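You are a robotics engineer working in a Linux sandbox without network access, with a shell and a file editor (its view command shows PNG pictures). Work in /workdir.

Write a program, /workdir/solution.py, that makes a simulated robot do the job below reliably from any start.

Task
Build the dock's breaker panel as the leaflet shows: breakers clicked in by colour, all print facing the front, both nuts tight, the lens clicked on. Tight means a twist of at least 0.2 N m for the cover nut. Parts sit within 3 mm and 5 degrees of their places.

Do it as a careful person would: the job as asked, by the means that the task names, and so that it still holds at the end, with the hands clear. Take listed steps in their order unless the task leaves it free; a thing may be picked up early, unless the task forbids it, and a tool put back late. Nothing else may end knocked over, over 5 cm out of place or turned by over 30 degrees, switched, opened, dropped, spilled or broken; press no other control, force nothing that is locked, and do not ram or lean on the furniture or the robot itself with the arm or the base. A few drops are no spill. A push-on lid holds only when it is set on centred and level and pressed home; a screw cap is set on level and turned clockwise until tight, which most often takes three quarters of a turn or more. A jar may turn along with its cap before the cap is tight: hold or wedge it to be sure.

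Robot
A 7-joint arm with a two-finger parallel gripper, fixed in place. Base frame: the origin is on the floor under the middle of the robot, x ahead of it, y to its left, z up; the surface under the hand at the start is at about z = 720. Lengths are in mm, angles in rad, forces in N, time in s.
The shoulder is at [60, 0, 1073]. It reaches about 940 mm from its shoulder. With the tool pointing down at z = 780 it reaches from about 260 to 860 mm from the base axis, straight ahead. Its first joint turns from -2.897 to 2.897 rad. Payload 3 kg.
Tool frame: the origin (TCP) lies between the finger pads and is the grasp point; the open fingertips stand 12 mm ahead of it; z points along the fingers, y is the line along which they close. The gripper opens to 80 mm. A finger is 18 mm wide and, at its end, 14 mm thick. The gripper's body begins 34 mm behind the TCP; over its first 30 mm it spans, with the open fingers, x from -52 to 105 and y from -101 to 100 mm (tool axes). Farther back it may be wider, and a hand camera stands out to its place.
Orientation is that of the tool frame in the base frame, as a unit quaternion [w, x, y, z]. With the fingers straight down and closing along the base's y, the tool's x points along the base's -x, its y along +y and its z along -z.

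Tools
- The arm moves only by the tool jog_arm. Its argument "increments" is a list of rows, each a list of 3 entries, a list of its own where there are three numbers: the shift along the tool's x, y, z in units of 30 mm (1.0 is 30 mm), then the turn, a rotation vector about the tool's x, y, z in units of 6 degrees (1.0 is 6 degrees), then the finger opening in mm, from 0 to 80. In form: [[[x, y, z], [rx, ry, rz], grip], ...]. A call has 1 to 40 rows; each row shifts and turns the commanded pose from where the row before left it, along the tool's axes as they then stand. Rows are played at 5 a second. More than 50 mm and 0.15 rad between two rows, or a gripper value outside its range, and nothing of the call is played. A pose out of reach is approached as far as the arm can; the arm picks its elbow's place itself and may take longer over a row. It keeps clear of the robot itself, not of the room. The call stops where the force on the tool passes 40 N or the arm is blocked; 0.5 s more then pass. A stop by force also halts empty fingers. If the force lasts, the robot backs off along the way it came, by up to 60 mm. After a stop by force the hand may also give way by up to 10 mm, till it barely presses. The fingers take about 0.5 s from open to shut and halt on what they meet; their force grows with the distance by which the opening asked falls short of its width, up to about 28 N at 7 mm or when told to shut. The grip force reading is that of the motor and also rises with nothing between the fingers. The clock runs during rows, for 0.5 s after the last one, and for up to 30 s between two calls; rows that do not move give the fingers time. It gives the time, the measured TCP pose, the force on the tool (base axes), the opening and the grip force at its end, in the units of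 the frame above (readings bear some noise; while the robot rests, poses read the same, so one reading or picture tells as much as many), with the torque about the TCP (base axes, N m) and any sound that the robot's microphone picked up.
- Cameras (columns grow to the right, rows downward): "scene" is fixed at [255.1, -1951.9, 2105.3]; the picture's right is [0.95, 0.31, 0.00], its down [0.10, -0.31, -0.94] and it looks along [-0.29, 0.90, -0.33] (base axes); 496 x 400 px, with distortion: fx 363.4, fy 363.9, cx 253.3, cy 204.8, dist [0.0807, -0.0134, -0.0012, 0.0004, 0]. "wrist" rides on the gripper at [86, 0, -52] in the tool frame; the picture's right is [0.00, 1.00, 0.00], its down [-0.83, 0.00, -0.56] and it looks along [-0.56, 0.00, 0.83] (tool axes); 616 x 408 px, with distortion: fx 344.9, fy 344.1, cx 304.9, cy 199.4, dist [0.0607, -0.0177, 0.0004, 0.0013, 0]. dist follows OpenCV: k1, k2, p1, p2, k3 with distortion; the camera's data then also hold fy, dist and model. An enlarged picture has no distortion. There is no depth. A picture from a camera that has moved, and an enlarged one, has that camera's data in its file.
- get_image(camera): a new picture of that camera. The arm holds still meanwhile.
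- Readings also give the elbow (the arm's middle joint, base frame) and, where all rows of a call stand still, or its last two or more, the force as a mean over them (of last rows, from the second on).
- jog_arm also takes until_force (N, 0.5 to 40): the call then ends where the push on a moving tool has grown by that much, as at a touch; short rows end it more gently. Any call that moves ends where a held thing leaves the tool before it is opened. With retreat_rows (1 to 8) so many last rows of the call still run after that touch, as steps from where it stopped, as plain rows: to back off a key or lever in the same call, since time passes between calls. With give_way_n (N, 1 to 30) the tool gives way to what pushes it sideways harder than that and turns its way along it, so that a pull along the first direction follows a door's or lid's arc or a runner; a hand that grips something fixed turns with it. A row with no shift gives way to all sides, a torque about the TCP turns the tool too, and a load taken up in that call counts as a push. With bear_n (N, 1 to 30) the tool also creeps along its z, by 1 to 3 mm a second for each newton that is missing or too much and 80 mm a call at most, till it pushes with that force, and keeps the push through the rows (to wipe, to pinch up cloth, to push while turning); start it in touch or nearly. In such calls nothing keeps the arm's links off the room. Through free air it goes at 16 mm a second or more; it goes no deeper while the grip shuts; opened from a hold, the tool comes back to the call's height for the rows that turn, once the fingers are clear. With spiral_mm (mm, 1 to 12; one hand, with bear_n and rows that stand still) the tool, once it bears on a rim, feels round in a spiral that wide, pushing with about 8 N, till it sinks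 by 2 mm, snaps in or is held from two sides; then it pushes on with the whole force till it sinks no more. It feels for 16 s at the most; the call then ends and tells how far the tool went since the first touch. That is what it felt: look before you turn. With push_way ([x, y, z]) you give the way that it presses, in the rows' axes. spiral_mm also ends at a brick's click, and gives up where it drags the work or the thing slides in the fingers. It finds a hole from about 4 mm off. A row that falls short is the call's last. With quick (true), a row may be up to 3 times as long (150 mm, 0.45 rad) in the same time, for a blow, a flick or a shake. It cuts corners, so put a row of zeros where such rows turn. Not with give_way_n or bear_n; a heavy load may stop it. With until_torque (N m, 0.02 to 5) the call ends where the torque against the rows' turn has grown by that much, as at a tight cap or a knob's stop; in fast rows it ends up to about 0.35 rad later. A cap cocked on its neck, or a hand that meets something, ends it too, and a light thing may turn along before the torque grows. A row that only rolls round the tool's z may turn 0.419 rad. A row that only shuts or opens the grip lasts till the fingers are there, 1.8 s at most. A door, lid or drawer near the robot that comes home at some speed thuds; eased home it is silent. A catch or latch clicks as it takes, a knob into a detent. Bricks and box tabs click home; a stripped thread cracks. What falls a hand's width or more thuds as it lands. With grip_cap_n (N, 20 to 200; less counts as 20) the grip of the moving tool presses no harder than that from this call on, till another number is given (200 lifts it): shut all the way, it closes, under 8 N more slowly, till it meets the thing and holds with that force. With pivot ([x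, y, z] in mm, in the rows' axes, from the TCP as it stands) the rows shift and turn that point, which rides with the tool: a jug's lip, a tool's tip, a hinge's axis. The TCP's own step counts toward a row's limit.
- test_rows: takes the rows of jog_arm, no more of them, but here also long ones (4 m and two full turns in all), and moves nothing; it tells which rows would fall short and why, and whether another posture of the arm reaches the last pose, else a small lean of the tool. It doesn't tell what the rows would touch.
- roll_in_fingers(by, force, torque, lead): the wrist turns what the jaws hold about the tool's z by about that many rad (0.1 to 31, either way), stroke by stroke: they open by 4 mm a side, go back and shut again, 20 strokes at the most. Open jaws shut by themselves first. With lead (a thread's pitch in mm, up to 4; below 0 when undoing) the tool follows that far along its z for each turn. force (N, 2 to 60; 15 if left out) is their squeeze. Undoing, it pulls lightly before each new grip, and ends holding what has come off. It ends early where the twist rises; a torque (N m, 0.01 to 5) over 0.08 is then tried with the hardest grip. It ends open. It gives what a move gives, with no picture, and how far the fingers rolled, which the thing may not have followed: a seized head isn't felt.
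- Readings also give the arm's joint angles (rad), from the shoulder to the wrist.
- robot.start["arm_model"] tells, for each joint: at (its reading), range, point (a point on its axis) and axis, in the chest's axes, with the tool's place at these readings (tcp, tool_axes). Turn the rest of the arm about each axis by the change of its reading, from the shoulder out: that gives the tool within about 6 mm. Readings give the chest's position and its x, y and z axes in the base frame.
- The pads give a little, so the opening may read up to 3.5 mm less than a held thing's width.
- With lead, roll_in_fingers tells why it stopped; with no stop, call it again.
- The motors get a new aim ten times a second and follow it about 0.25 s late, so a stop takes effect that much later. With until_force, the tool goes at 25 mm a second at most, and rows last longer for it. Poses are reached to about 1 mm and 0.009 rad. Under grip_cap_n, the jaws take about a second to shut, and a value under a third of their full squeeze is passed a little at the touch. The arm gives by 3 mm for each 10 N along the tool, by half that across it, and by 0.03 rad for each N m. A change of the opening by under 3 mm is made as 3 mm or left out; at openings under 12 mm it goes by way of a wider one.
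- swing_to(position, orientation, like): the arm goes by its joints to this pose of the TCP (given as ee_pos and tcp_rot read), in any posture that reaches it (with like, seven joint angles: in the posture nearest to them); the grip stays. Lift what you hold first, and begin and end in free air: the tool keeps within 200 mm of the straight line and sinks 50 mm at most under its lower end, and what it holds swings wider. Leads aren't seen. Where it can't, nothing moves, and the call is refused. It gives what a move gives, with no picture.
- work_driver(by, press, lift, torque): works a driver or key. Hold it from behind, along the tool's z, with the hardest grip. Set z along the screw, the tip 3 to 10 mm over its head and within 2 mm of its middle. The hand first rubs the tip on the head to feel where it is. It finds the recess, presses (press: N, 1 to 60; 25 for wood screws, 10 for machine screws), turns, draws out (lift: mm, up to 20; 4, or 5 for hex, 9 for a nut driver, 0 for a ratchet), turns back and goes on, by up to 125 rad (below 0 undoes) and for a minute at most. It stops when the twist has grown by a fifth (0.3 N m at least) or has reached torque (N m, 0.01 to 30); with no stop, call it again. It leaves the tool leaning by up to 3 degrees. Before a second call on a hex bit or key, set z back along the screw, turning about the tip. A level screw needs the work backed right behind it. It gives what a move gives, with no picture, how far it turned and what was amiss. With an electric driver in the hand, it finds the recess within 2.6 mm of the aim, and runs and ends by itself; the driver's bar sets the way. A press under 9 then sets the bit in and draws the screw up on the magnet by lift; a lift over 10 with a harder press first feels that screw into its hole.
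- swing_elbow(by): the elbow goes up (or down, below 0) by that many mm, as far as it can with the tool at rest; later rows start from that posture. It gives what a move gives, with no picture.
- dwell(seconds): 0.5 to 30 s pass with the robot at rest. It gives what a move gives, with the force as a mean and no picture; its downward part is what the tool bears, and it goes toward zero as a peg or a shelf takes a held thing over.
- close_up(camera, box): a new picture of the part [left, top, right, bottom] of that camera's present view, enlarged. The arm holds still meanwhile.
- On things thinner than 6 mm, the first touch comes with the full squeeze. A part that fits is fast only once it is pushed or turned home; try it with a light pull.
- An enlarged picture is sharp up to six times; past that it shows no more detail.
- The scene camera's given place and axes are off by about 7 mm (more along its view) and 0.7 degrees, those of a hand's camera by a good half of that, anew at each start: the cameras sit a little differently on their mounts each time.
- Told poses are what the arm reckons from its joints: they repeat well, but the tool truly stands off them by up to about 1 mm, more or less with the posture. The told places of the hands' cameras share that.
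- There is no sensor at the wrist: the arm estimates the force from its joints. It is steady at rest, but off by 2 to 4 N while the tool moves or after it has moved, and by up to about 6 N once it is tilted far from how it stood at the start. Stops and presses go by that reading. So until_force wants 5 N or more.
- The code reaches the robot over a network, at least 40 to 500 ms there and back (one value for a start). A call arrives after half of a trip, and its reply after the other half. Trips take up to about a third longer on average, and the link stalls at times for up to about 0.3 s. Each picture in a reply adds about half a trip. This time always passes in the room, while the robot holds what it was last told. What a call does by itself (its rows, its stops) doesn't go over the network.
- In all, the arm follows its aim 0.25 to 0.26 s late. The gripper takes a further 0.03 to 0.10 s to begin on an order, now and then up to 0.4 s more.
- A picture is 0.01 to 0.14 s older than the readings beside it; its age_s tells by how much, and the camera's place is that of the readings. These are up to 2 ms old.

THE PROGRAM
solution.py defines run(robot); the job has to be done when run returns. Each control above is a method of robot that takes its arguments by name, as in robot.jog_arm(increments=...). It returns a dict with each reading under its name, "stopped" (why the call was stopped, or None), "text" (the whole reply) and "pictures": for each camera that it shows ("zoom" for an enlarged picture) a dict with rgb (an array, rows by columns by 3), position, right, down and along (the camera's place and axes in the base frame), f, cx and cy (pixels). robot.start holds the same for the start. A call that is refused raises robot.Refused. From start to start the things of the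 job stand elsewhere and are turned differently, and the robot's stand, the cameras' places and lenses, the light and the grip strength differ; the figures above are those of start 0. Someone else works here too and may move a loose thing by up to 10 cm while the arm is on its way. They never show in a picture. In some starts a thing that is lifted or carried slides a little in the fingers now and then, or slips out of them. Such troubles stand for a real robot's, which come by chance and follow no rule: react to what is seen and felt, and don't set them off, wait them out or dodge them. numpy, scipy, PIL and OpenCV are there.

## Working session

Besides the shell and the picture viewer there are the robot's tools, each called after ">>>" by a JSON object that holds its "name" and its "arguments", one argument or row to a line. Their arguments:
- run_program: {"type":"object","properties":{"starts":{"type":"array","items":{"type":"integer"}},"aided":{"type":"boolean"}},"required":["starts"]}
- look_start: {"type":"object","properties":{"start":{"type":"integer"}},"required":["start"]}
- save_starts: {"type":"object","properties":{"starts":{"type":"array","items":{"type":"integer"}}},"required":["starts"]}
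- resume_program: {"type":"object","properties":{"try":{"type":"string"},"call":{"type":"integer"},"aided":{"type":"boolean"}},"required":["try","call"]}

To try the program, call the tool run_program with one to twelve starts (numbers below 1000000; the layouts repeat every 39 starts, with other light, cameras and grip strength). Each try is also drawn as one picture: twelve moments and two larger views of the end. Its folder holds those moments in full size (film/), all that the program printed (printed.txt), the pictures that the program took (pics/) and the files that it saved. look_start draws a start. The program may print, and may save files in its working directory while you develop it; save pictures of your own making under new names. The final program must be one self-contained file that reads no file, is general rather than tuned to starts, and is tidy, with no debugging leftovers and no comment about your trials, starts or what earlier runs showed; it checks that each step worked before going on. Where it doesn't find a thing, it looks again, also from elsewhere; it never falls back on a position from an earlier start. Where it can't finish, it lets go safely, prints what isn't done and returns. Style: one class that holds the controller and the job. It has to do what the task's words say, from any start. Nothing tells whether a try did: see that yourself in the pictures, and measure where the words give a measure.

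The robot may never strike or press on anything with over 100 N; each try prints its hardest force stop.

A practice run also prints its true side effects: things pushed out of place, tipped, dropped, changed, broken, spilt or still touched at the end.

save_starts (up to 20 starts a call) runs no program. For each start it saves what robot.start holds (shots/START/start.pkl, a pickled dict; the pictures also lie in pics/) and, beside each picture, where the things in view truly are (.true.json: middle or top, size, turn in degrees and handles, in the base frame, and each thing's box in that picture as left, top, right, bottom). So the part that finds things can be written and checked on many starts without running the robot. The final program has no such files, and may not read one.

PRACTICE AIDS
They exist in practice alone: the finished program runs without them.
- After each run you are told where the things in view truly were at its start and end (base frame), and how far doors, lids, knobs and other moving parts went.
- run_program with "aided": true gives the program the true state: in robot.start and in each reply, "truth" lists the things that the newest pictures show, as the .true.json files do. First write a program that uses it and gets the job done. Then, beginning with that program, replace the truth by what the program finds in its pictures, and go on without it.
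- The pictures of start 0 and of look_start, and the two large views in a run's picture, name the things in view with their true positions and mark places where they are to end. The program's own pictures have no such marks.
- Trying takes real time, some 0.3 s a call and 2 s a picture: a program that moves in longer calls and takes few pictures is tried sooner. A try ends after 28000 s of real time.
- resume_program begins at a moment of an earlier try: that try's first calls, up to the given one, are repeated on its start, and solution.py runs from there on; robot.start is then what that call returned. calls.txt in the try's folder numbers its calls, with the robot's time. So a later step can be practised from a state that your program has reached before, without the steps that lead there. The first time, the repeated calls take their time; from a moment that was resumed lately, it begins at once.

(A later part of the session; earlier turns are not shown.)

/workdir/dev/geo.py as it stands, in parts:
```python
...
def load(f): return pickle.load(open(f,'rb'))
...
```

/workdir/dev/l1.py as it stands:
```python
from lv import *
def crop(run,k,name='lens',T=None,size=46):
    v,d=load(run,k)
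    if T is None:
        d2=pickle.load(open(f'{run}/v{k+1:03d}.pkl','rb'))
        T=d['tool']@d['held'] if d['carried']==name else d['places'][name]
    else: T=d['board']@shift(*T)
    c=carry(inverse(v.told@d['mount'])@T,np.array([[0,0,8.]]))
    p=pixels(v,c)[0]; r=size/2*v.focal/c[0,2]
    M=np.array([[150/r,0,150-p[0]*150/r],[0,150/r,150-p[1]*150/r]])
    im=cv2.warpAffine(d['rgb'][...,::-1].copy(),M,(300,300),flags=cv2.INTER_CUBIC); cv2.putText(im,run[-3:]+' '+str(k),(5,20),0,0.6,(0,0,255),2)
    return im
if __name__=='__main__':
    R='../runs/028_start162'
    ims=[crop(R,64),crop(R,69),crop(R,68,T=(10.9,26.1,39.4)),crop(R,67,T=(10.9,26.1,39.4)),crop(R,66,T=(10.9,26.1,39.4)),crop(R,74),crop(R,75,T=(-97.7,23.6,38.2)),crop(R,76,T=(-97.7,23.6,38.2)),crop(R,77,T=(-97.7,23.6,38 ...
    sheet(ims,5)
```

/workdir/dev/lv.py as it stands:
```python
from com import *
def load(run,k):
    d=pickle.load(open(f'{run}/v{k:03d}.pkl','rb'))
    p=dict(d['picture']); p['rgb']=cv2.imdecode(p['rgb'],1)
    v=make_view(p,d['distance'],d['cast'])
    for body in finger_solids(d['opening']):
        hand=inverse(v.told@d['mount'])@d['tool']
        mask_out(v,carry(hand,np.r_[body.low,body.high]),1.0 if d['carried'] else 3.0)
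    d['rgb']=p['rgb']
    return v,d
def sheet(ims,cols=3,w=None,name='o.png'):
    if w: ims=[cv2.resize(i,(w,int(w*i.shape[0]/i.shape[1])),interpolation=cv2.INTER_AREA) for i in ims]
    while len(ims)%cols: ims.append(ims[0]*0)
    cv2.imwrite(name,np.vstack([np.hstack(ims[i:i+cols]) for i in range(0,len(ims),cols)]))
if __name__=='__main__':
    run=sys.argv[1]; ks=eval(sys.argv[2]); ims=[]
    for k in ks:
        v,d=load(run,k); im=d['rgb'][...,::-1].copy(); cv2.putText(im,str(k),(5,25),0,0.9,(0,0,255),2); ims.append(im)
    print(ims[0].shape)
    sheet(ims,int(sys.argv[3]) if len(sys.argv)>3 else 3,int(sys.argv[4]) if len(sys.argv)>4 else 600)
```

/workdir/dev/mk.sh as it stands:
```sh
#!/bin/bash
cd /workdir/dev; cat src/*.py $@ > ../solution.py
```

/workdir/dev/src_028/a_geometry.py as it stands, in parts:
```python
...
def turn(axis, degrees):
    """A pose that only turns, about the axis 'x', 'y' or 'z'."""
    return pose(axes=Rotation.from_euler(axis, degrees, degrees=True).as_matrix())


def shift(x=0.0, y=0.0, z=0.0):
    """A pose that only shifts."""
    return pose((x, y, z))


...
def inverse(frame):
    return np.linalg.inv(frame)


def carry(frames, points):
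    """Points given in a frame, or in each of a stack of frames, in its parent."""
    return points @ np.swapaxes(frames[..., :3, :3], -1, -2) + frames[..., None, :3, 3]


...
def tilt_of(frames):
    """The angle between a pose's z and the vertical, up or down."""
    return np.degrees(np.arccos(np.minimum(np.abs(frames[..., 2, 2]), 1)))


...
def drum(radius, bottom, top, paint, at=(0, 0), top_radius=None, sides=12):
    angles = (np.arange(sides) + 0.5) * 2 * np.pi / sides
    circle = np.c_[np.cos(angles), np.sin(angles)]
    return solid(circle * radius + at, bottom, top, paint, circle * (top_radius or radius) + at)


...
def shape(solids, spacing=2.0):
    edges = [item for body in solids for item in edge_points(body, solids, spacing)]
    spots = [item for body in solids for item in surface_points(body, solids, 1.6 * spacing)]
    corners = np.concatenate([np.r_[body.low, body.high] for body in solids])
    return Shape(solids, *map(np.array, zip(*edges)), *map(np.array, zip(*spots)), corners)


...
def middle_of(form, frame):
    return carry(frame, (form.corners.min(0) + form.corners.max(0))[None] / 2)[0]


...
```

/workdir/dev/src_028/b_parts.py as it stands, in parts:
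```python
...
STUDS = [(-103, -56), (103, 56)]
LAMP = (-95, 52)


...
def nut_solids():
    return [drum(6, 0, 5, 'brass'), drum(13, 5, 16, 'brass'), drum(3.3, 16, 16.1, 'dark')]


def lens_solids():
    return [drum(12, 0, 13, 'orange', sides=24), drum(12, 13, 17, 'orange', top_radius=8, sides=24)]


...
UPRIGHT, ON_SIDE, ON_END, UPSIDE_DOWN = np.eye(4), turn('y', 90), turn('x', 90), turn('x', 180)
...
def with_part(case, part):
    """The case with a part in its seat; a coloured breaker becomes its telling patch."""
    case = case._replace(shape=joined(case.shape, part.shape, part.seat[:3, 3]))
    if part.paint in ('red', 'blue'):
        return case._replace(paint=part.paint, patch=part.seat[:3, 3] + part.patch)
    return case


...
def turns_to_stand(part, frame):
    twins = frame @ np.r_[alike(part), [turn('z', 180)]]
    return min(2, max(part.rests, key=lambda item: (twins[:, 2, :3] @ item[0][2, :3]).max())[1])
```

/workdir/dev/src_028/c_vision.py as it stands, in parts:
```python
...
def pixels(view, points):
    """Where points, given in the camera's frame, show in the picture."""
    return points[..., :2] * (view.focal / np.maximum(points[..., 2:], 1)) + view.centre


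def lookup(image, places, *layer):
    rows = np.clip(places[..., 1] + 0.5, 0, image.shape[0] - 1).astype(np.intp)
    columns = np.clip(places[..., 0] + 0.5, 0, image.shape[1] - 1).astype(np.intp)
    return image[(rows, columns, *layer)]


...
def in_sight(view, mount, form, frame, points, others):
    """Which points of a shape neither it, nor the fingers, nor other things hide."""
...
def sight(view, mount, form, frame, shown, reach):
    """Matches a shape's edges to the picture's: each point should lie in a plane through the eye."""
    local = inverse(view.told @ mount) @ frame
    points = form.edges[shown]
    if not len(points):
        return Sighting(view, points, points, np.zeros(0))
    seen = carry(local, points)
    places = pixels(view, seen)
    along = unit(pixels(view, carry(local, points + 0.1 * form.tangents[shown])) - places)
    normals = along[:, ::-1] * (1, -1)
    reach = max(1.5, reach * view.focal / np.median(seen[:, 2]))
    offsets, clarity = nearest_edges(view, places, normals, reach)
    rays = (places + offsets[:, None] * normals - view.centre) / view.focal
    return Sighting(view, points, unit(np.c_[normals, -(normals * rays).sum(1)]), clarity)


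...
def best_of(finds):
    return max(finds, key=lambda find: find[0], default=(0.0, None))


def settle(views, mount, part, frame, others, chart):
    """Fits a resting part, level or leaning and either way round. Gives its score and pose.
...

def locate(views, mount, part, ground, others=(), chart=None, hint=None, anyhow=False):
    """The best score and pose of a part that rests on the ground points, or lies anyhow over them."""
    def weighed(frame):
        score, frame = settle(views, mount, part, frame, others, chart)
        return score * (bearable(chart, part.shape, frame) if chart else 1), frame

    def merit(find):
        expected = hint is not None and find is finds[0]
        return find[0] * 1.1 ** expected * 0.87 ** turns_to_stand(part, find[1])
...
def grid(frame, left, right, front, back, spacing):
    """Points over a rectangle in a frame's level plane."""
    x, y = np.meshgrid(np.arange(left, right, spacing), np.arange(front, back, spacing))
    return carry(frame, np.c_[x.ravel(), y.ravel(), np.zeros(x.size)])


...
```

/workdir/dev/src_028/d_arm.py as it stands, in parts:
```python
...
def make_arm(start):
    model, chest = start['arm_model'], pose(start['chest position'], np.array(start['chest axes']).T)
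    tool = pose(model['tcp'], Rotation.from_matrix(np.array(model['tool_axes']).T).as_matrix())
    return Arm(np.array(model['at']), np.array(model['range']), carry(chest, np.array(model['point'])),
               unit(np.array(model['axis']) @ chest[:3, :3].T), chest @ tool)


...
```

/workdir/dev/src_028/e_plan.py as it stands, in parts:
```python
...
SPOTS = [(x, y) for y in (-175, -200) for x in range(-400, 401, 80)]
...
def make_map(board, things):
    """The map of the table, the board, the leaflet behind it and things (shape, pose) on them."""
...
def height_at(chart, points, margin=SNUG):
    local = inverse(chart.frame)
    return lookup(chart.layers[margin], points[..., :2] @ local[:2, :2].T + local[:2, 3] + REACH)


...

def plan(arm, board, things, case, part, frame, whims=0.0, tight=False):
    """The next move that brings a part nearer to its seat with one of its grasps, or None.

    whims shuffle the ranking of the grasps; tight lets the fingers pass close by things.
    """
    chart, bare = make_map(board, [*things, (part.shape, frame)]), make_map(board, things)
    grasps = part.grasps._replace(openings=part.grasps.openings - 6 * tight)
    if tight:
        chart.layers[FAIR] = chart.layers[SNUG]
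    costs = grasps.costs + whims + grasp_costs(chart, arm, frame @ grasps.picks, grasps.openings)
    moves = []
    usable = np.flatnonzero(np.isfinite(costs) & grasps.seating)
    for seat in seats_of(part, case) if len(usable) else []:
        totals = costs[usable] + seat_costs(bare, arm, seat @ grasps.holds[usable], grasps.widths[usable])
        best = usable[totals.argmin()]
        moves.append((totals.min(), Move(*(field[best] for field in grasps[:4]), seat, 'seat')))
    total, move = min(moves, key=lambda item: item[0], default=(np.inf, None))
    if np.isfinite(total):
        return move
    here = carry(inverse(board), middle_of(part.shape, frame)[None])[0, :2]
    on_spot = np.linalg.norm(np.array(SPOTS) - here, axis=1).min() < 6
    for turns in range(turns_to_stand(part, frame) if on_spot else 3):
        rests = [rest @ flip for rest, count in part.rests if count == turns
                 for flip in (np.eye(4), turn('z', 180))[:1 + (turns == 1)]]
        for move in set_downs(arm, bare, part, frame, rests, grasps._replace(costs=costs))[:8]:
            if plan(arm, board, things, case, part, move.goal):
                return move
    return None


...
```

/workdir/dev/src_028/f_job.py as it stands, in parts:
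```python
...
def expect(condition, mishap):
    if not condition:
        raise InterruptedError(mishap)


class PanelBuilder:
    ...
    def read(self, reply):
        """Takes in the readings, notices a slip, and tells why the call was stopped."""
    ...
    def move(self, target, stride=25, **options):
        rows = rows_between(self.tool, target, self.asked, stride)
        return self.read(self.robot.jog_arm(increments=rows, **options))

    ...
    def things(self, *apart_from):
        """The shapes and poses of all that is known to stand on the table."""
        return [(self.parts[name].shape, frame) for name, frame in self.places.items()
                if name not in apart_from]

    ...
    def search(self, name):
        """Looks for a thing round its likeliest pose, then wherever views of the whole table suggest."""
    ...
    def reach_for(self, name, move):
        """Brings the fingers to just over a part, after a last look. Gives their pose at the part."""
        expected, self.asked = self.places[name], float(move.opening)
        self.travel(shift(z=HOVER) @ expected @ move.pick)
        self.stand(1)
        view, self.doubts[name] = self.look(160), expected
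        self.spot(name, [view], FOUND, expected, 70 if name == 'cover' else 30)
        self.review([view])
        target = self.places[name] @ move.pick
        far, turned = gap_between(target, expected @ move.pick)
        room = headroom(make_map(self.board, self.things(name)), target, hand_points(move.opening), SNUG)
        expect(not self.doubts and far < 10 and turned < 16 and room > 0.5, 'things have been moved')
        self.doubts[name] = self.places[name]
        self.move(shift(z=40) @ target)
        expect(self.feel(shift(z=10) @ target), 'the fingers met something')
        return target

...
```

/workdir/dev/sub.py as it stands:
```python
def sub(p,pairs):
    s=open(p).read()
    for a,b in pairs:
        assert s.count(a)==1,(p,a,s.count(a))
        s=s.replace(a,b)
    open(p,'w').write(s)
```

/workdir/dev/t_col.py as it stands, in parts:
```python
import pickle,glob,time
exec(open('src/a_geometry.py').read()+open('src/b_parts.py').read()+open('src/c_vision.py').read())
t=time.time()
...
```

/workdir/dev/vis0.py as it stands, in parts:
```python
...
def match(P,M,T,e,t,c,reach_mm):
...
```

```bash
cd /workdir/dev; cat > e1.py <<'E'
from sub import sub
sub('src/b_parts.py',[
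("""    return [drum(6, 0, 5, 'brass'), drum(13, 5, 16, 'brass'), drum(3.3, 16, 16.1, 'dark')]
""","""    return [drum(6, 0, 5, 'brass'), drum(13, 5, 16, 'brass'),
            drum(3.3, 16, 16.1, 'dark'), drum(3.3, -0.1, 0, 'dark')]
"""),
("""    return [drum(12, 0, 13, 'orange', sides=24), drum(12, 13, 17, 'orange', top_radius=8, sides=24)]
""","""    return [drum(12, 0, 13, 'orange', sides=24), drum(12, 13, LENS_HEIGHT, 'orange', top_radius=8, sides=24),
            drum(8.2, -0.1, 0, 'orange', sides=24)]
"""),
("LAMP = (-95, 52)\n","LAMP, LENS_HEIGHT = (-95, 52), 17.0\n"),
])
sub('src/c_vision.py',[
('''def locate(views, mount, part, ground,''','''def shows_hollow(views, mount, form, frame, others):
    """Whether the upper end of a standing lens is darker in its middle than at its rim."""
    level, shades = LENS_HEIGHT if frame[2, 2] > 0 else 0, [0.0]
    rings = [drum(radius, level - 1, level, '').high for radius in (5, 10)]
    for view in views:
        seen = np.logical_and(*(in_sight(view, mount, form, frame, ring, others) for ring in rings))
        places = pixels(view, carry(inverse(view.told @ mount) @ frame, np.array(rings)[:, seen]))
        middle, rim = lookup(view.colours, places, 2)
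        shades += list(rim - middle)
    return np.median(shades) > 0.25


def settle_lens(views, mount, part, frame, others, chart):
    """Fits the lens either way up. Where it stands, its hollow tells; where it lies, its x is made level."""
    finds = []
    for end in (UPRIGHT, shift(z=LENS_HEIGHT) @ UPSIDE_DOWN):
        score, fitted = settle(views, mount, part, frame @ end, others, chart)
        if tilt_of(fitted) > 30:
            fitted = fitted @ turn('z', np.degrees(np.arctan2(-fitted[2, 0], fitted[2, 1])))
        elif shows_hollow(views, mount, part.shape, fitted, others) == (fitted[2, 2] > 0):
            score /= 2
        finds.append((score, fitted))
    return best_of(finds)


def locate(views, mount, part, ground,'''),
('''        score, frame = settle(views, mount, part, frame, others, chart)
        return score * (bear''','''        fitting = settle_lens if part.paint == 'orange' else settle
        score, frame = fitting(views, mount, part, frame, others, chart)
        return score * (bear'''),
])
sub('src/f_job.py',[
('''        expect(not self.doubts and far < 10 and turned < 16 and room > 0.5, 'things have been moved')
        self.doubts[name] = self.places[name]
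''','''        unchanged = not self.doubts and far < 5 and turned < 16 and room > 0.5
        self.doubts[name] = self.places[name]
        expect(unchanged, 'things have been moved')
'''),
])
E
python e1.py
cat > l3.py <<'E'
from l1 import *
ok=pickle.load(open('l2.pkl','rb'))
down={35,36,45,46,47,48,49,50,56,57,65,66,67,68,23,24,51,74,75,76,77,78,79}
for i,(run,k,n,s,t) in enumerate(ok):
    if n!='lens' and i not in down and t<20: continue
    v,d=load(run,k); T=d['places'][n]; case=with_part(K['case'],K['cover'])
    oth=[(case.shape,d['places']['case'])]; ch=make_map(d['board'],oth)
    g=grid(d['board'],-500,500,-260,180,3); g=g[np.hypot(*(g-T[:3,3])[:,:2].T)<30]; g[:,2]=height_at(ch,g)
    s2,F=locate([v],d['mount'],K[n],g,oth,ch,T)
    print(i,n[-4:],'DOWN' if i in down else 'side' if 60<t<120 else 'up','%.2f t%.0f -> %.2f t%.0f'%(s,t,s2,np.degrees(np.arccos(F[2,2]))),end=' | ')
E
python l3.py; echo; python - <<'E'
import glob,re,numpy as np
x=[]
for f in glob.glob('/workdir/runs/02[4-8]*/log.txt'):
    L=open(f).read().split('\n')
    for i,l in enumerate(L):
        if l.strip().startswith('pick '):
            m=re.search(r'moved ([\d.]+) (\d+)',L[i+1])
            if m: x.append(float(m[1]))
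print(np.histogram(x,[0,1,2,3,4,5,7,10,1000]))
E
```

```text
15 lens up 0.15 t0 -> 0.40 t82 | 20 lens up 0.78 t1 -> 0.78 t1 | 21 lens up 0.75 t1 -> 0.75 t1 | 22 lens up 0.71 t0 -> 0.71 t0 | 23  nut DOWN 0.58 t180 -> 0.41 t0 | 24  nut DOWN 0.53 t180 -> 0.36 t3 | 25  nut side 0.70 t90 -> 0.70 t90 | 30 lens up 0.64 t2 -> 0.65 t2 | 31 lens side 0.64 t86 -> 0.56 t86 | 32 lens side 0.70 t86 -> 0.63 t86 | 33 lens side 0.74 t85 -> 0.73 t85 | 34 lens side 0.59 t85 -> 0.59 t85 | 35 lens DOWN 0.52 t0 -> 0.66 t180 | 36 lens DOWN 0.87 t178 -> 0.75 t178 | 37 lens side 0.76 t90 -> 0.76 t90 | 38 lens up 0.64 t0 -> 0.64 t0 | 44 lens up 0.59 t2 -> 0.59 t2 | 45 lens DOWN 0.65 t1 -> 0.63 t179 | 46 lens DOWN 0.61 t1 -> 0.60 t179 | 47 lens DOWN 0.61 t2 -> 0.53 t178 | 48 lens DOWN 0.57 t1 -> 0.51 t179 | 49 lens DOWN 0.59 t10 -> 0.45 t178 | 50 lens DOWN 0.74 t2 -> 0.62 t179 | 51  nut DOWN 0.47 t180 -> 0.35 t1 | 52  nut side 0.68 t90 -> 0.68 t90 | 56 lens DOWN 0.51 t0 -> 0.62 t180 | 57 lens DOWN 0.67 t179 -> 0.60 t179 | 58 lens side 0.59 t90 -> 0.59 t90 | 59 lens up 0.70 t0 -> 0.70 t0 | 60 lens up 0.62 t0 -> 0.64 t0 | 63 lens up 0.55 t2 -> 0.55 t2 | 64 lens up 0.58 t3 -> 0.58 t3 | 65 lens DOWN 0.73 t79 -> 0.66 t171 | 66 lens DOWN 0.72 t79 -> 0.72 t79 | 67 lens DOWN 0.52 t0 -> 0.65 t180 | 68 lens DOWN 0.58 t0 -> 0.63 t81 | 69  nut side 0.62 t73 -> 0.62 t73 | 70  nut side 0.75 t90 -> 0.75 t90 | 74  nut DOWN 0.44 t90 -> 0.44 t90 | 75  nut DOWN 0.58 t180 -> 0.40 t1 | 76  nut DOWN 0.36 t12 -> 0.40 t90 | 77  nut DOWN 0.54 t180 -> 0.36 t12 | 78  nut DOWN 0.51 t180 -> 0.37 t0 | 79  nut DOWN 0.50 t180 -> 0.38 t0 | 80  nut side 0.75 t90 -> 0.75 t90 | 82 lens up 0.77 t1 -> 0.77 t1 | 83 lens up 0.70 t0 -> 0.70 t0 | 84 lens up 0.68 t0 -> 0.68 t0 | 
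(array([264,  72,   6,   2,   3,   1,   4,   5]), array([   0,    1,    2,    3,    4,    5,    7,   10, 1000]))
```

```bash
cd /workdir/dev; sed -i "s/drum(3.3, -0.1, 0, 'dark')/drum(3.3, -0.1, 0, 'brass')/" src/b_parts.py; sed -i "s/if n!='lens' and i not in down and t<20: continue/if n=='lens' or i not in down: continue/" l3.py; python l3.py; echo;  sed -i "s/drum(3.3, -0.1, 0, 'brass')/drum(2.8, -0.1, 0, 'brass')/" src/b_parts.py; python l3.py
```

```text
23  nut DOWN 0.58 t180 -> 0.56 t180 | 24  nut DOWN 0.53 t180 -> 0.53 t180 | 51  nut DOWN 0.47 t180 -> 0.45 t180 | 74  nut DOWN 0.44 t90 -> 0.44 t90 | 75  nut DOWN 0.58 t180 -> 0.57 t180 | 76  nut DOWN 0.36 t12 -> 0.40 t90 | 77  nut DOWN 0.54 t180 -> 0.36 t12 | 78  nut DOWN 0.51 t180 -> 0.50 t180 | 79  nut DOWN 0.50 t180 -> 0.50 t180 | 
23  nut DOWN 0.58 t180 -> 0.57 t180 | 24  nut DOWN 0.53 t180 -> 0.53 t180 | 51  nut DOWN 0.47 t180 -> 0.46 t180 | 74  nut DOWN 0.44 t90 -> 0.44 t90 | 75  nut DOWN 0.58 t180 -> 0.57 t180 | 76  nut DOWN 0.36 t12 -> 0.40 t90 | 77  nut DOWN 0.54 t180 -> 0.53 t180 | 78  nut DOWN 0.51 t180 -> 0.52 t180 | 79  nut DOWN 0.50 t180 -> 0.50 t180 | 
```

```bash
cd /workdir/dev; cat > e1.py <<'E'
from sub import sub
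sub('src/b_parts.py',[
("""    return [drum(6, 0, 5, 'brass'), drum(13, 5, 16, 'brass'),
            drum(3.3, 16, 16.1, 'dark'), drum(2.8, -0.1, 0, 'brass')]
""","""    return [drum(6, 0, 5, 'brass'), drum(13, 5, 16, 'brass'), drum(3.3, 16, 16.1, 'dark')]
""")])
E
python e1.py; cat > l4.py <<'E'
from l1 import *
ok=pickle.load(open('l2.pkl','rb'))
down={23,24,51,74,75,76,77,78,79}
OV=shift(z=16)@UPSIDE_DOWN
for i,(run,k,n,s,t) in enumerate(ok):
    if n=='lens': continue
    v,d=load(run,k); T=d['places'][n]; case=with_part(K['case'],K['cover'])
    oth=[(case.shape,d['places']['case'])]; ch=make_map(d['board'],oth)
    r=[settle([v],d['mount'],K[n],F,oth,ch) for F in (T,T@OV)]
    r.sort(key=lambda x:-x[1][2,2])
    print(i,'DOWN' if i in down else 'side' if 60<t<120 else 'up',*['%.2f'%s for s,F in r],end=' | ')
E
python l4.py
```

```text
0 up 0.60 0.40 | 1 up 0.61 0.43 | 2 up 0.63 0.46 | 3 up 0.55 0.30 | 4 up 0.62 0.57 | 5 up 0.63 0.54 | 6 up 0.60 0.55 | 7 up 0.58 0.56 | 8 up 0.22 0.17 | 9 up 0.35 0.23 | 10 up 0.50 0.31 | 11 up 0.64 0.56 | 12 up 0.63 0.36 | 13 up 0.50 0.37 | 14 up 0.63 0.61 | 16 up 0.64 0.57 | 17 up 0.61 0.57 | 18 up 0.63 0.57 | 19 up 0.58 0.36 | 23 DOWN 0.55 0.58 | 24 DOWN 0.48 0.20 | 25 side 0.39 0.70 | 26 up 0.60 0.25 | 27 up 0.65 0.46 | 28 up 0.62 0.58 | 29 up 0.62 0.56 | 39 up 0.64 0.45 | 40 up 0.59 0.39 | 41 up 0.59 0.57 | 42 up 0.55 0.52 | 43 up 0.60 0.40 | 51 DOWN 0.26 0.47 | 52 side 0.68 0.35 | 53 up 0.63 0.54 | 54 up 0.64 0.42 | 55 up 0.62 0.40 | 61 up 0.56 0.40 | 62 up 0.55 0.41 | 69 side 0.62 0.47 | 70 side 0.43 0.75 | 71 up 0.62 0.43 | 72 up 0.66 0.59 | 73 up 0.63 0.41 | 74 DOWN 0.33 0.40 | 75 DOWN 0.27 0.25 | 76 DOWN 0.46 0.38 | 77 DOWN 0.42 0.36 | 78 DOWN 0.51 0.51 | 79 DOWN 0.25 0.50 | 80 side 0.54 0.37 | 81 up 0.61 0.39 | 
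```

```bash
cd /workdir/dev; cat > l4.py <<'E'
from l1 import *
ok=pickle.load(open('l2.pkl','rb'))
down={35,36,45,46,47,48,49,50,56,57,65,66,67,68,23,24,51,74,75,76,77,78,79}
out={}
for i,(run,k,n,s,t) in enumerate(ok):
    if 60<t<120 and i not in down or i==15: continue
    v,d=load(run,k); T=d['places'][n]; case=with_part(K['case'],K['cover']); P=K[n]; H=P.shape.corners[:,2].max(); OV=shift(z=H)@UPSIDE_DOWN
    if i in (74,75,76,77): T=load(*ok[78][:2])[1]['places'][n]
    oth=[(case.shape,d['places']['case'])]; ch=make_map(d['board'],oth)
    r=[settle([v],d['mount'],P,F,oth,ch) for F in (T,T@OV)]
    r.sort(key=lambda x:-x[1][2,2]); o=[]
    for s,F in r:
        level=H*(F[2,2]>0); rings=np.array([drum(R,level-1,level,'').high for R in range(5,11)])
        seen=in_sight(v,d['mount'],P.shape,F,rings.reshape(-1,3),oth).reshape(6,-1).all(0)
        sh=lookup(v.colours,pixels(v,carry(inverse(v.told@d['mount'])@F,rings[:,seen])),2)
        o.append('%.2f/%.2f'%(np.median(sh[-1]-sh.min(0)),np.median(np.ptp(sh,axis=0))) if seen.any() else '-')
    out.setdefault((n[-3:],i in down),[]).append('%d:'%i+' '.join(o))
for k,v in out.items(): print(k,' | '.join(v))
E
python l4.py
```

```text
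('nut', False) 0:0.00/0.04 0.00/0.11 | 1:0.00/0.05 0.01/0.17 | 2:0.00/0.01 0.00/0.46 | 3:0.01/0.02 0.00/0.23 | 4:0.00/0.02 0.00/0.12 | 5:0.02/0.05 0.03/0.08 | 6:0.00/0.03 0.00/0.16 | 7:0.00/0.01 0.02/0.03 | 8:0.02/0.04 0.00/0.31 | 9:0.05/0.07 0.01/0.16 | 10:0.01/0.05 0.04/0.13 | 11:0.00/0.03 0.00/0.12 | 12:0.00/0.05 0.00/0.42 | 13:0.00/0.07 0.00/0.25 | 14:0.01/0.04 0.00/0.23 | 16:0.01/0.02 0.00/0.09 | 17:0.02/0.03 0.01/0.29 | 18:0.00/0.02 0.00/0.10 | 19:0.02/0.02 0.01/0.08 | 26:0.00/0.07 0.04/0.22 | 27:0.00/0.04 0.02/0.06 | 28:0.01/0.01 0.08/0.08 | 29:0.01/0.02 0.00/0.13 | 39:0.00/0.03 0.01/0.04 | 40:0.01/0.03 0.04/0.04 | 41:0.01/0.02 0.00/0.25 | 42:0.01/0.02 0.05/0.06 | 43:0.02/0.04 0.03/0.06 | 53:0.00/0.02 0.01/0.19 | 54:0.00/0.03 0.01/0.06 | 55:0.00/0.02 0.00/0.03 | 61:0.01/0.02 0.01/0.02 | 62:0.01/0.02 0.02/0.09 | 71:0.00/0.05 0.01/0.08 | 72:0.00/0.04 0.01/0.07 | 73:0.00/0.04 0.02/0.05 | 81:0.00/0.03 0.00/0.09
('ens', False) 20:0.00/0.13 0.00/0.08 | 21:0.00/0.19 0.00/0.06 | 22:0.00/0.12 0.00/0.05 | 30:0.00/0.16 0.00/0.08 | 38:0.00/0.17 0.00/0.10 | 44:0.00/0.30 0.00/0.33 | 59:0.00/0.24 0.00/0.15 | 60:0.00/0.38 0.00/0.32 | 63:0.00/0.21 0.00/0.21 | 64:0.00/0.30 0.01/0.21 | 82:0.00/0.16 0.00/0.07 | 83:0.00/0.22 0.01/0.08 | 84:0.00/0.33 0.00/0.25
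('nut', True) 23:0.14/0.26 0.04/0.20 | 24:0.27/0.29 0.05/0.27 | 51:0.24/0.39 0.24/0.38 | 74:0.15/0.34 0.01/0.14 | 75:0.12/0.31 0.02/0.40 | 76:0.11/0.31 0.00/0.16 | 77:0.09/0.14 0.03/0.17 | 78:0.06/0.15 0.03/0.17 | 79:0.04/0.21 0.04/0.10
('ens', True) 35:0.78/0.78 0.72/0.72 | 36:0.72/0.72 0.72/0.72 | 45:0.88/0.88 0.87/0.87 | 46:0.97/0.97 1.01/1.01 | 47:1.16/1.16 1.17/1.17 | 48:1.17/1.17 1.14/1.14 | 49:1.21/1.21 1.24/1.24 | 50:0.73/0.73 0.73/0.73 | 56:1.05/1.05 1.09/1.09 | 57:0.61/0.61 0.62/0.62 | 65:0.62/0.62 0.70/0.70 | 66:- - | 67:0.81/0.81 0.80/0.80 | 68:0.77/0.77 0.73/0.73
```

```bash
cd /workdir/dev; cat > l5.py <<'E'
from l1 import *
import re,os
ok=pickle.load(open('l2.pkl','rb'))
cases=[(ok[i][0],[ok[i][1]-2,ok[i][1]-1],ok[i][2],load(*ok[i][:2])[1]['places'][ok[i][2]],'DOWN') for i in (23,51)]
T=load(*ok[78][:2])[1]['places'][ok[78][2]]
cases+=[(ok[78][0],ks,ok[78][2],T,'DOWN') for ks in ([60,61],[60,61,62,63])]
for f in sorted(glob.glob('../runs/02[4-8]*/log.txt')):
    run=os.path.dirname(f); L=open(f).read().split('\n'); seen=set()
    for i,l in enumerate(L):
        m=re.match(r'\s*inspect (front nut|back nut) ',l)
        if m and m[1] not in seen:
            mm=re.match(r'\s*v(\d+) locate',L[i+1]); seen.add(m[1])
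            if mm:
                k=int(mm[1])
                try: cases.append((run,[k-1,k],m[1],pickle.load(open(f'{run}/v{k+1:03d}.pkl','rb'))['places'][m[1]],''))
                except Exception: pass
for run,ks,n,T,lab in cases:
    vs=[load(run,k) for k in ks]; d=vs[-1][1]; vs=[v for v,_ in vs]
    case=with_part(K['case'],K['cover']); P=K[n]; H=P.shape.corners[:,2].max(); OV=shift(z=H)@UPSIDE_DOWN
    oth=[(case.shape,d['places']['case'])]+[(K[o].shape,F) for o,F in d['places'].items() if o not in (n,'case')]; ch=make_map(d['board'],oth)
    r=[settle(vs,d['mount'],P,F,oth,ch) for F in (T,T@OV)]
    r.sort(key=lambda x:-x[1][2,2]); F=r[0][1]; o=[]
    for v in vs:
        rings=np.array([drum(R,H-1,H,'').high for R in range(5,11)])
        seen=in_sight(v,d['mount'],P.shape,F,rings.reshape(-1,3),oth).reshape(6,-1).all(0)
        sh=lookup(v.colours,pixels(v,carry(inverse(v.told@d['mount'])@F,rings[:,seen])),2); o+=list(np.ptp(sh,axis=0))
    print(lab,*['%.2f'%s for s,F in r],'p%.2f'%np.median(o),end=' | ')
E
python l5.py
```

```text
DOWN 0.55 0.56 p0.30 | DOWN 0.53 0.55 p0.41 | DOWN 0.52 0.51 p0.30 | DOWN 0.51 0.50 p0.37 |  0.60 0.49 p0.02 |  0.66 0.53 p0.04 |  0.60 0.54 p0.02 |  0.57 0.53 p0.03 |  0.55 0.53 p0.03 |  0.54 0.52 p0.03 |  0.60 0.54 p0.02 |  0.57 0.54 p0.04 |  0.63 0.53 p0.03 |  0.62 0.57 p0.03 |  0.62 0.50 p0.03 |  0.68 0.53 p0.03 |  0.56 0.51 p0.03 |  0.61 0.56 p0.04 |  0.50 0.50 p0.03 |  0.46 0.44 p0.02 |  0.60 0.52 p0.02 |  0.55 0.48 p0.03 |  0.49 0.32 p0.02 |  0.49 0.39 p0.02 |  0.61 0.53 p0.02 |  0.60 0.54 p0.02 |  0.55 0.49 p0.01 |  0.48 0.43 p0.02 |  0.61 0.56 p0.02 |  0.56 0.54 p0.04 |  0.60 0.54 p0.03 |  0.61 0.55 p0.03 |  0.53 0.51 p0.03 |  0.54 0.52 p0.03 |  0.64 0.53 p0.02 |  0.63 0.55 p0.02 |  0.58 0.53 p0.03 |  0.58 0.37 p0.03 |  0.57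 0.55 p0.03 |  0.55 0.55 p0.03 |  0.59 0.53 p0.02 |  0.56 0.52 p0.02 |  0.64 0.55 p0.03 |  0.64 0.58 p0.03 |  0.49 0.50 p0.03 |  0.52 0.52 p0.03 |  0.60 0.56 p0.03 |  0.59 0.54 p0.02 | 
```

```bash
cd /workdir/dev; cat > e1.py <<'E'
from sub import sub
s=open('src/c_vision.py').read()
a=s.index('def shows_hollow'); b=s.index('def locate(views')
s=s[:a]+'''def shows_underside(views, mount, part, frame, others):
    """Whether the upper end of a standing nut or lens is its underside, by the shades along its radii.

    A nut's collar breaks the even shade, and the hollow of the lens is darker than its rim.
    """
    level, contrasts = part.shape.corners[:, 2].max() if frame[2, 2] > 0 else 0, [0.0]
    rings = np.array([drum(radius, level - 1, level, part.paint).high for radius in range(5, 11)])
    for view in views:
        seen = np.all([in_sight(view, mount, part.shape, frame, ring, others) for ring in rings[::5]], 0)
        places = pixels(view, carry(inverse(view.told @ mount) @ frame, rings[:, seen]))
        shades = lookup(view.colours, places, 2)
        contrasts += list(shades[-1] - shades[0] if part.paint == 'orange' else 2 * np.ptp(shades, axis=0))
    return np.median(contrasts) > 0.25


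def settle_round(views, mount, part, frame, others, chart):
    """Fits a nut or the lens either way up. A lens that lies is given a level x."""
    finds = []
    for end in (UPRIGHT, shift(z=part.shape.corners[:, 2].max()) @ UPSIDE_DOWN):
        score, fitted = settle(views, mount, part, frame @ end, others, chart)
        if tilt_of(fitted) < 30:
            score /= 2 if shows_underside(views, mount, part, fitted, others) == (fitted[2, 2] > 0) else 1
        elif part.paint == 'orange':
            fitted = fitted @ turn('z', np.degrees(np.arctan2(-fitted[2, 0], fitted[2, 1])))
        finds.append((score, fitted))
    return best_of(finds)


'''+s[b:]
open('src/c_vision.py','w').write(s)
sub('src/c_vision.py',[("settle_lens if part.paint == 'orange' else settle","settle_round if part.period < 90 else settle")])
sub('src/b_parts.py',[("LAMP, LENS_HEIGHT = (-95, 52), 17.0\n","LAMP = (-95, 52)\n"),("13, LENS_HEIGHT,","13, 17,")])
E
python e1.py; sed -i "s/if n=='lens' or i not in down: continue/pass/" l3.py; python l3.py | tr '|' '\n' | awk '{w=($3=="DOWN")?180:($3=="side")?90:0; t=substr($8,2); d=t-w; if(d<0)d=-d; if(d>20||$7<0.45) print}'; cat reg.py | head -40
```

```text
 8  nut up 0.22 t0 -> 0.22 t0 
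 9  nut up 0.36 t0 -> 0.35 t0 
 14  nut up 0.63 t0 -> 0.41 t0 
 15 lens up 0.15 t0 -> 0.40 t82 
 66 lens DOWN 0.72 t79 -> 0.72 t79 
 68 lens DOWN 0.58 t0 -> 0.63 t81 
 74  nut DOWN 0.44 t90 -> 0.48 t117 
 79  nut DOWN 0.50 t180 -> 0.36 t180 
 
from t2 import *
import re
class R: start=None
for run in sorted(glob.glob('../runs/01[78]_*')+glob.glob('../runs/023_*'))[int(sys.argv[1])::2]:
    L=open(run+'/log.txt').read().split('\n'); n=int(re.search(r'\nv(\d+) locate cover','\n'.join(L))[1])
    old={m[1]:float(m[2]) for l in L for m in [re.match(r'v%d locate ([a-z ]+) ([\d.]+) '%n,l)] if m}
    first=[int(m[1]) for l in L for m in [re.match(r'\s*v(\d+) held',l)] if m][0]
    _,d=load(run,first-1); truth=d['places']
    b=PanelBuilder.__new__(PanelBuilder); b.parts=dict(K); b.board=d['board']; b.mount=d['mount']; b.places={'case':d['board']}; b.doubts={}
    V=[load(run,k) for k in range(n-4,n+1)]; views=[v for v,_ in V]; t0=time.time(); out=[]
    for name in sorted(list(K)[1:], key=lambda name: (name != 'cover', 'bar' in name)):
        o=b.things(name); s,T=locate(views,b.mount,K[name],b.ground(name),o,make_map(b.board,o))
        if s>FAINT: b.places[name]=T
        names=[m for m in truth if m==name or 'nut' in m and 'nut' in name]
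        g=min([gap_between(nearest_twin(K[name],T,truth[m]),truth[m]) for m in names],default=(-1,-1)) if T is not None else (99,99)
        out.append('%s %.2f/%.2f'%(name[:3],s,old[name])+(' BAD(%.0f,%.0f)'%g if g[0]>4 or g[1]>8 and 'nut' not in name and name!='lens' else ''))
    # case search in the first views
    v,d1=load(run,1); m=turn('z',15)@shift(640,0,BOARD_Z); s,T=locate([v],np.eye(4),K['case'],grid(m,-350,350,-500,500,5))
    cs=[locate([load(run,k)[0]],np.eye(4),K['case'],grid(d['board'],-40,40,-85,-25,4))[0] for k in range(n-8,n+1)]
    print(run[8:],', '.join(out),'| case %.2f'%s,L[1].split()[3],np.array(cs),'%.0fs'%(time.time()-t0),flush=True)
```

```bash
cd /workdir/dev; cat > e1.py <<'E'
s=open('src/c_vision.py').read()
a=s.index('def shows_underside'); b=s.index('def locate(views')
s=s[:a]+'''def shows_underside(views, mount, part, frame, others):
    """Whether what seems the top of a nut or the lens is its underside, by the shades along its radii.

    A nut's collar breaks the even shade, and the hollow of the lens is darker than its rim.
    """
    top, contrasts = part.shape.corners[:, 2].max(), [0.0]
    rings = np.array([drum(radius, 0, top, part.paint).high for radius in range(5, 11)])
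    for view in views:
        seen = np.all([in_sight(view, mount, part.shape, frame, rings[k], others) for k in (0, -1)], 0)
        places = pixels(view, carry(inverse(view.told @ mount) @ frame, rings[:, seen]))
        shades = lookup(view.colours, places, 2)
        contrasts += list(shades[-1] - shades[0] if part.paint == 'orange' else 2 * np.ptp(shades, axis=0))
    return np.median(contrasts) > 0.25


def settle_round(views, mount, part, frame, others, chart):
    """Fits a nut or the lens either way up. A lens on its side is given a level x."""
    ends = UPRIGHT, shift(z=part.shape.corners[:, 2].max()) @ UPSIDE_DOWN
    down, up = sorted((settle(views, mount, part, frame @ end, others, chart) for end in ends),
                      key=lambda find: find[1][2, 2])
    if tilt_of(up[1]) < 30:
        return down if shows_underside(views, mount, part, up[1], others) else up
    score, frame = best_of([up, down])
    roll = np.degrees(np.arctan2(-frame[2, 0], frame[2, 1])) if part.paint == 'orange' else 0
    return score, frame @ turn('z', roll)


'''+s[b:]
open('src/c_vision.py','w').write(s)
E
python e1.py; python l3.py | tr '|' '\n' | awk '{w=($3=="DOWN")?180:($3=="side")?90:0; t=substr($8,2); d=t-w; if(d<0)d=-d; if(d>20||$7<0.45) print}'
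cat > l6.py <<'E'
# the verdict's statistic on every view in which an upright nut/lens was located
from l1 import *
import re,os
st={}
def stat(vs,mount,P,F,oth):
    top=P.shape.corners[:,2].max(); rings=np.array([drum(r,0,top,'').high for r in range(5,11)]); c=[0.]
    for v in vs:
        seen=np.all([in_sight(v,mount,P.shape,F,rings[k],oth) for k in (0,-1)],0)
        sh=lookup(v.colours,pixels(v,carry(inverse(v.told@mount)@F,rings[:,seen])),2); c+=list(sh[-1]-sh[0] if P.paint=='orange' else 2*np.ptp(sh,axis=0))
    return np.median(c)
for f in sorted(glob.glob('../runs/02[3-8]*/log.txt')+glob.glob('../runs/01[78]*/log.txt')):
    run=os.path.dirname(f); L=open(f).read().split('\n'); cnt={}
    for l in L:
        m=re.match(r'\s*v(\d+) locate (lens|front nut|back nut) ([\d.]+) \((\S+) (\S+) (\S+) y(\S+) t(\S+)\)',l)
        if m:
            n=m[2]; c=cnt[n]=cnt.get(n,-1)+1
            if c>2 or float(m[8])>5 or float(m[3])<.3: continue
            k=int(m[1]); ks=range(k-4,k+1) if c==0 else [k]
            try: vs=[load(run,j) for j in ks]
            except Exception: continue
            d=vs[-1][1]; F=d['board']@shift(*map(float,m.group(4,5,6)))@turn('z',float(m[7]))
            oth=[(K[o].shape,G) for o,G in d['places'].items() if o!=n]
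            st.setdefault((n[-3:],c==0),[]).append((round(stat([v for v,_ in vs],d['mount'],K[n],F,oth),2),run[8:],k))
for k,v in st.items(): v.sort(); print(k,len(v),v[len(v)//2][0],v[-5:])
E
python l6.py | sed 's/np.float64//g'
```

```text
 8  nut up 0.22 t0 -> 0.22 t0 
 9  nut up 0.36 t0 -> 0.35 t0 
 14  nut up 0.63 t0 -> 0.41 t0 
 15 lens up 0.15 t0 -> 0.40 t82 
 66 lens DOWN 0.72 t79 -> 0.72 t79 
 68 lens DOWN 0.58 t0 -> 0.63 t81 
 74  nut DOWN 0.44 t90 -> 0.48 t117 
 77  nut DOWN 0.54 t180 -> 0.36 t12 
 
('nut', True) 76 0.15 [((0.64), '026_start130', 10), ((0.65), '017_start28', 10), ((0.68), '026_start150', 10), ((0.69), '017_start28', 10), ((0.72), '026_start141', 10)]
('ens', True) 34 -0.02 [((0.04), '023_start103', 10), ((0.05), '023_start100', 10), ((0.06), '023_start105', 10), ((0.07), '026_start151', 10), ((0.08), '027_start151', 10)]
('nut', False) 136 0.05 [((0.1), '028_start165', 56), ((0.11), '023_start102', 166), ((0.14), '023_start101', 173), ((0.15), '028_start161', 60), ((0.18), '026_start141', 82)]
('ens', False) 67 -0.15 [((-0.01), '027_start130', 30), ((-0.01), '027_start130', 91), ((-0.01), '027_start147', 130), ((-0.0), '026_start126', 94), ((0.0), '027_start134', 155)]
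```

```bash
cd /workdir/dev; cat > e1.py <<'E'
from sub import sub
sub('src/c_vision.py',[('''    A nut's collar breaks the even shade, and the hollow of the lens is darker than its rim.
''','''    A nut's collar breaks the even shade, and the hollow of the lens is darker than its rim.
    Only near views show that.
'''),
('''        seen = np.all([in_sight(view, mount, part.shape, frame, rings[k], others) for k in (0, -1)], 0)
        places = pixels(view, carry(inverse(view.told @ mount) @ frame, rings[:, seen]))
        shades = lookup(view.colours, places, 2)
''','''        local = inverse(view.told @ mount) @ frame
        seen = np.all([in_sight(view, mount, part.shape, frame, rings[k], others) for k in (0, -1)], 0)
        shades = lookup(view.colours, pixels(view, carry(local, rings[:, seen & (local[2, 3] < 280)])), 2)
'''),("np.median(contrasts) > 0.25","np.median(contrasts) > 0.3")])
E
python e1.py; python l3.py | tr '|' '\n' | awk '{w=($3=="DOWN")?180:($3=="side")?90:0; t=substr($8,2); d=t-w; if(d<0)d=-d; if(d>20||$7<0.45) print}'
cat > l7.py <<'E'
# a lens on its side at 86 degrees has a route
from l1 import *
st=pickle.load(open(sorted(glob.glob('../shots/*/start.pkl'))[0],'rb')); arm=make_arm(st)
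for k in (86,90,94):
    v,d=load('../runs/028_start161',k); P=K['lens']; case=with_part(K['case'],K['cover']); oth=[(case.shape,d['places']['case'])]
    s,F=settle_round([v],d['mount'],P,d['places']['lens'],oth,make_map(d['board'],oth))
    m=plan(arm,d['board'],oth,d['places']['case'],P,F); print(k,s,F[2],m and (m.kind,m.goal[2]))
E
python l7.py
```

```text
 8  nut up 0.22 t0 -> 0.22 t0 
 9  nut up 0.36 t0 -> 0.35 t0 
 14  nut up 0.63 t0 -> 0.41 t0 
 15 lens up 0.15 t0 -> 0.40 t82 
 66 lens DOWN 0.72 t79 -> 0.72 t79 
 68 lens DOWN 0.58 t0 -> 0.63 t81 
 74  nut DOWN 0.44 t90 -> 0.48 t117 
 77  nut DOWN 0.54 t180 -> 0.36 t12 
 78  nut DOWN 0.51 t180 -> 0.38 t0 
 
86 0.632425886394194 [  0.     1.     0.06 731.24] None
90 0.7345641415116433 [  0.     1.     0.09 730.96] ('seat', array([ -0.  ,   0.  ,   1.  , 768.07]))
94 0.5949122032633182 [ -0.     1.     0.08 731.41] ('rest', array([ -0.  ,   0.  ,   1.  , 719.93]))
```

```bash
cd /workdir/dev; cat > e1.py <<'E'
from sub import sub
s=open('src/c_vision.py').read()
a=s.index('def shows_underside'); b=s.index('def locate(views')
s=s[:a]+'''def relief(views, mount, part, frame, others):
    """How much the seeming top of a nut or the lens looks like its underside in near views; 0 if not at all.

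    A nut's collar breaks the even shade along its radii, and the hollow of the lens is darker than its rim.
    """
    top, contrasts = part.shape.corners[:, 2].max(), [0.0]
    rings = np.array([drum(radius, 0, top, part.paint).high for radius in range(5, 11)])
    for view in views:
        local = inverse(view.told @ mount) @ frame
        seen = np.all([in_sight(view, mount, part.shape, frame, rings[k], others) for k in (0, -1)], 0)
        shades = lookup(view.colours, pixels(view, carry(local, rings[:, seen & (local[2, 3] < 280)])), 2)
        contrasts += list(shades[-1] - shades[0] if part.paint == 'orange' else 2 * np.ptp(shades, axis=0))
    return np.median(contrasts)


def settle_round(views, mount, part, frame, others, chart):
    """Fits a nut or the lens either way up. A lens on its side is given a level x."""
    ends = UPRIGHT, shift(z=part.shape.corners[:, 2].max()) @ UPSIDE_DOWN
    down, up = sorted((settle(views, mount, part, frame @ end, others, chart) for end in ends),
                      key=lambda find: find[1][2, 2])
    if tilt_of(up[1]) < 30:
        return down if down[0] * (0.65 + 1.5 * relief(views, mount, part, up[1], others)) > up[0] else up
    score, frame = best_of([up, down])
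    roll = np.degrees(np.arctan2(-frame[2, 0], frame[2, 1])) if part.paint == 'orange' else 0
    return score, frame @ turn('z', roll)


'''+s[b:]
open('src/c_vision.py','w').write(s)
sub('src/e_plan.py',[
("def plan(arm, board, things, case, part, frame, whims=0.0, tight=False):","def plan(arm, board, things, case, part, frame, whims=0.0, tight=False, regrasps=3):"),
('''    whims shuffle the ranking of the grasps; tight lets the fingers pass close by things.
''','''    whims shuffle the ranking of the grasps; tight lets the fingers pass close by things;
    regrasps tells how often the part may be set down on its way.
'''),
('''    here = carry(inverse(board), middle_of(part.shape, frame)[None])[0, :2]
    on_spot = np.linalg.norm(np.array(SPOTS) - here, axis=1).min() < 6
    for turns in range(turns_to_stand(part, frame) if on_spot else 3):
''','''    for turns in range(regrasps):
'''),
("if plan(arm, board, things, case, part, move.goal):","if plan(arm, board, things, case, part, move.goal, regrasps=turns):")])
E
python e1.py; python l3.py | tr '|' '\n' | awk '{w=($3=="DOWN")?180:($3=="side")?90:0; t=substr($8,2); d=t-w; if(d<0)d=-d; if(d>20||$7<0.45) print}'; python l7.py; (python reg.py 0 > a.txt & python reg.py 1 > b.txt; wait); cat a.txt b.txt | sed -E 's/(cov|mai|sur|red|yel|blu|gre|gro|neu) [0-9.]+\/[0-9.]+,? //g; s/\| case.*\]//'
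```

```text
 8  nut up 0.22 t0 -> 0.22 t0 
 9  nut up 0.36 t0 -> 0.35 t0 
 14  nut up 0.63 t0 -> 0.41 t0 
 15 lens up 0.15 t0 -> 0.40 t82 
 66 lens DOWN 0.72 t79 -> 0.72 t79 
 68 lens DOWN 0.58 t0 -> 0.63 t81 
 74  nut DOWN 0.44 t90 -> 0.48 t117 
 
86 0.632425886394194 [  0.     1.     0.06 731.24] ('rest', array([  0.  ,   1.  ,  -0.  , 731.73]))
90 0.7345641415116433 [  0.     1.     0.09 730.96] ('seat', array([ -0.  ,   0.  ,   1.  , 768.07]))
94 0.5949122032633182 [ -0.     1.     0.08 731.41] ('rest', array([ -0.  ,   0.  ,   1.  , 719.93]))
017_start28 fro 0.60/0.60, bac 0.56/0.57, len 0.52/0.53,  39s
018_start40 fro 0.61/0.60, bac 0.50/0.51, len 0.44/0.52,  55s
018_start54 fro 0.60/0.60, bac 0.55/0.55, len 0.61/0.61,  48s
018_start61 fro 0.54/0.55, bac 0.54/0.54, len 0.53/0.55 BAD(5,12),  54s
018_start68 fro 0.56/0.56, bac 0.55/0.55, len 0.48/0.59,  47s
023_start100 BAD(120,17), fro 0.56/0.56, bac 0.50/0.50, len 0.51/0.52,  43s
023_start102 fro 0.58/0.58, bac 0.57/0.58, len 0.54/0.54,  43s
023_start104 fro 0.58/0.58, bac 0.54/0.54, len 0.53/0.53,  47s
017_start3 fro 0.51/0.51, bac 0.50/0.50, len 0.42/0.43,  56s
018_start41 fro 0.54/0.54, bac 0.51/0.52, len 0.45/0.45,  59s
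018_start60 fro 0.55/0.55, bac 0.54/0.54, len 0.42/0.66,  51s
018_start62 fro 0.59/0.59, bac 0.55/0.56, len 0.56/0.57,  40s
018_start69 fro 0.56/0.55, bac 0.55/0.55, len 0.50/0.49,  44s
023_start101 fro 0.55/0.55, bac 0.50/0.51, len 0.46/0.52,  70s
023_start103 fro 0.56/0.56, bac 0.52/0.52, len 0.44/0.44,  51s
023_start105 BAD(262,10), BAD(16,89), BAD(16,90), fro 0.53/0.53, bac 0.53/0.52, len 0.47/0.47,  48s
```

```bash
cd /workdir/dev; (timeout 500 python t_all.py "[1]" 1 > a.txt & timeout 500 python t_all.py "[6]" 2 > b.txt; wait); cat a.txt b.txt | cut -c1-200 | tail -30; ./mk.sh log.py drop2.py; awk 'length>110' src/*.py; pkill -f mem.txt
```

```text
 1 neutral bar 2 rest w12 45>45, rest w12 55>35, seat w12 0>0 4s
 1 back nut 0 rest w25 55>35, seat w25 0>0 3s
 1 back nut 1 rest w25 35>55, rest w25 55>35, seat w25 0>0 7s
 1 lens 0 rest w24 55>35, seat w24 0>0 3s
 1 lens 1 rest w24 0>0, rest w24 35>55, rest w24 55>35, seat w24 0>0 14s
 6 main breaker 0 rest w54 0>0, rest w54 60>30, seat w33 0>0 6s
 6 main breaker 1 rest w49 55>35, seat w33 0>0 2s
 6 main breaker 2 rest w54 60>30, rest w54 55>35, seat w33 0>0 6s
 6 main breaker 3 rest w49 59>5, rest w49 60>30, seat w33 0>0 4s
 6 main breaker 4 rest w49 39>5, rest w49 55>35, seat w33 0>0 4s
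 6 surge module 0 rest w54 50>40, seat w33 0>0 2s
 6 surge module 1 rest w24 60>30, seat w33 0>0 2s
 6 surge module 2 rest w24 55>35, rest w24 55>35, seat w33 0>0 5s
 6 surge module 3 rest w24 59>5, rest w24 55>35, seat w33 0>0 4s
 6 surge module 4 rest w24 44>0, rest w24 35>55, seat w33 0>0 4s
 6 green breaker 0 rest w54 55>35, seat w33 0>0 2s
 6 green breaker 1 rest w24 40>50, seat w33 0>0 2s
 6 green breaker 2 rest w54 60>30, rest w54 50>40, seat w33 0>0 5s
 6 green breaker 3 rest w24 21>5, rest w24 60>30, rest w24 60>30, seat w33 0>0 12s
 6 green breaker 4 rest w24 44>0, rest w24 60>30, seat w33 0>0 5s
 6 ground bar 0 rest w12 55>35, seat w12 0>0 1s
 6 ground bar 1 rest w16 30>60, rest w12 45>45, seat w12 0>0 3s
 6 ground bar 2 rest w12 50>40, rest w12 55>35, seat w12 0>0 4s
 6 neutral bar 0 rest w12 57>35, seat w12 0>0 1s
 6 neutral bar 1 rest w16 30>60, rest w12 60>30, seat w12 0>0 3s
 6 neutral bar 2 rest w12 50>40, rest w12 55>35, seat w12 0>0 4s
 6 back nut 0 rest w25 55>35, seat w25 0>0 3s
 6 back nut 1 rest w25 35>55, rest w25 55>35, seat w25 0>0 7s
 6 lens 0 rest w24 55>35, seat w24 0>0 3s
FAIL 6 lens 1 fish w12 2>2, fish w12 9>9, fish w12 2>2, fish w12 7>7, fish w12 8>8, fish w12 8>8, fish w12 7>7 265s
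```

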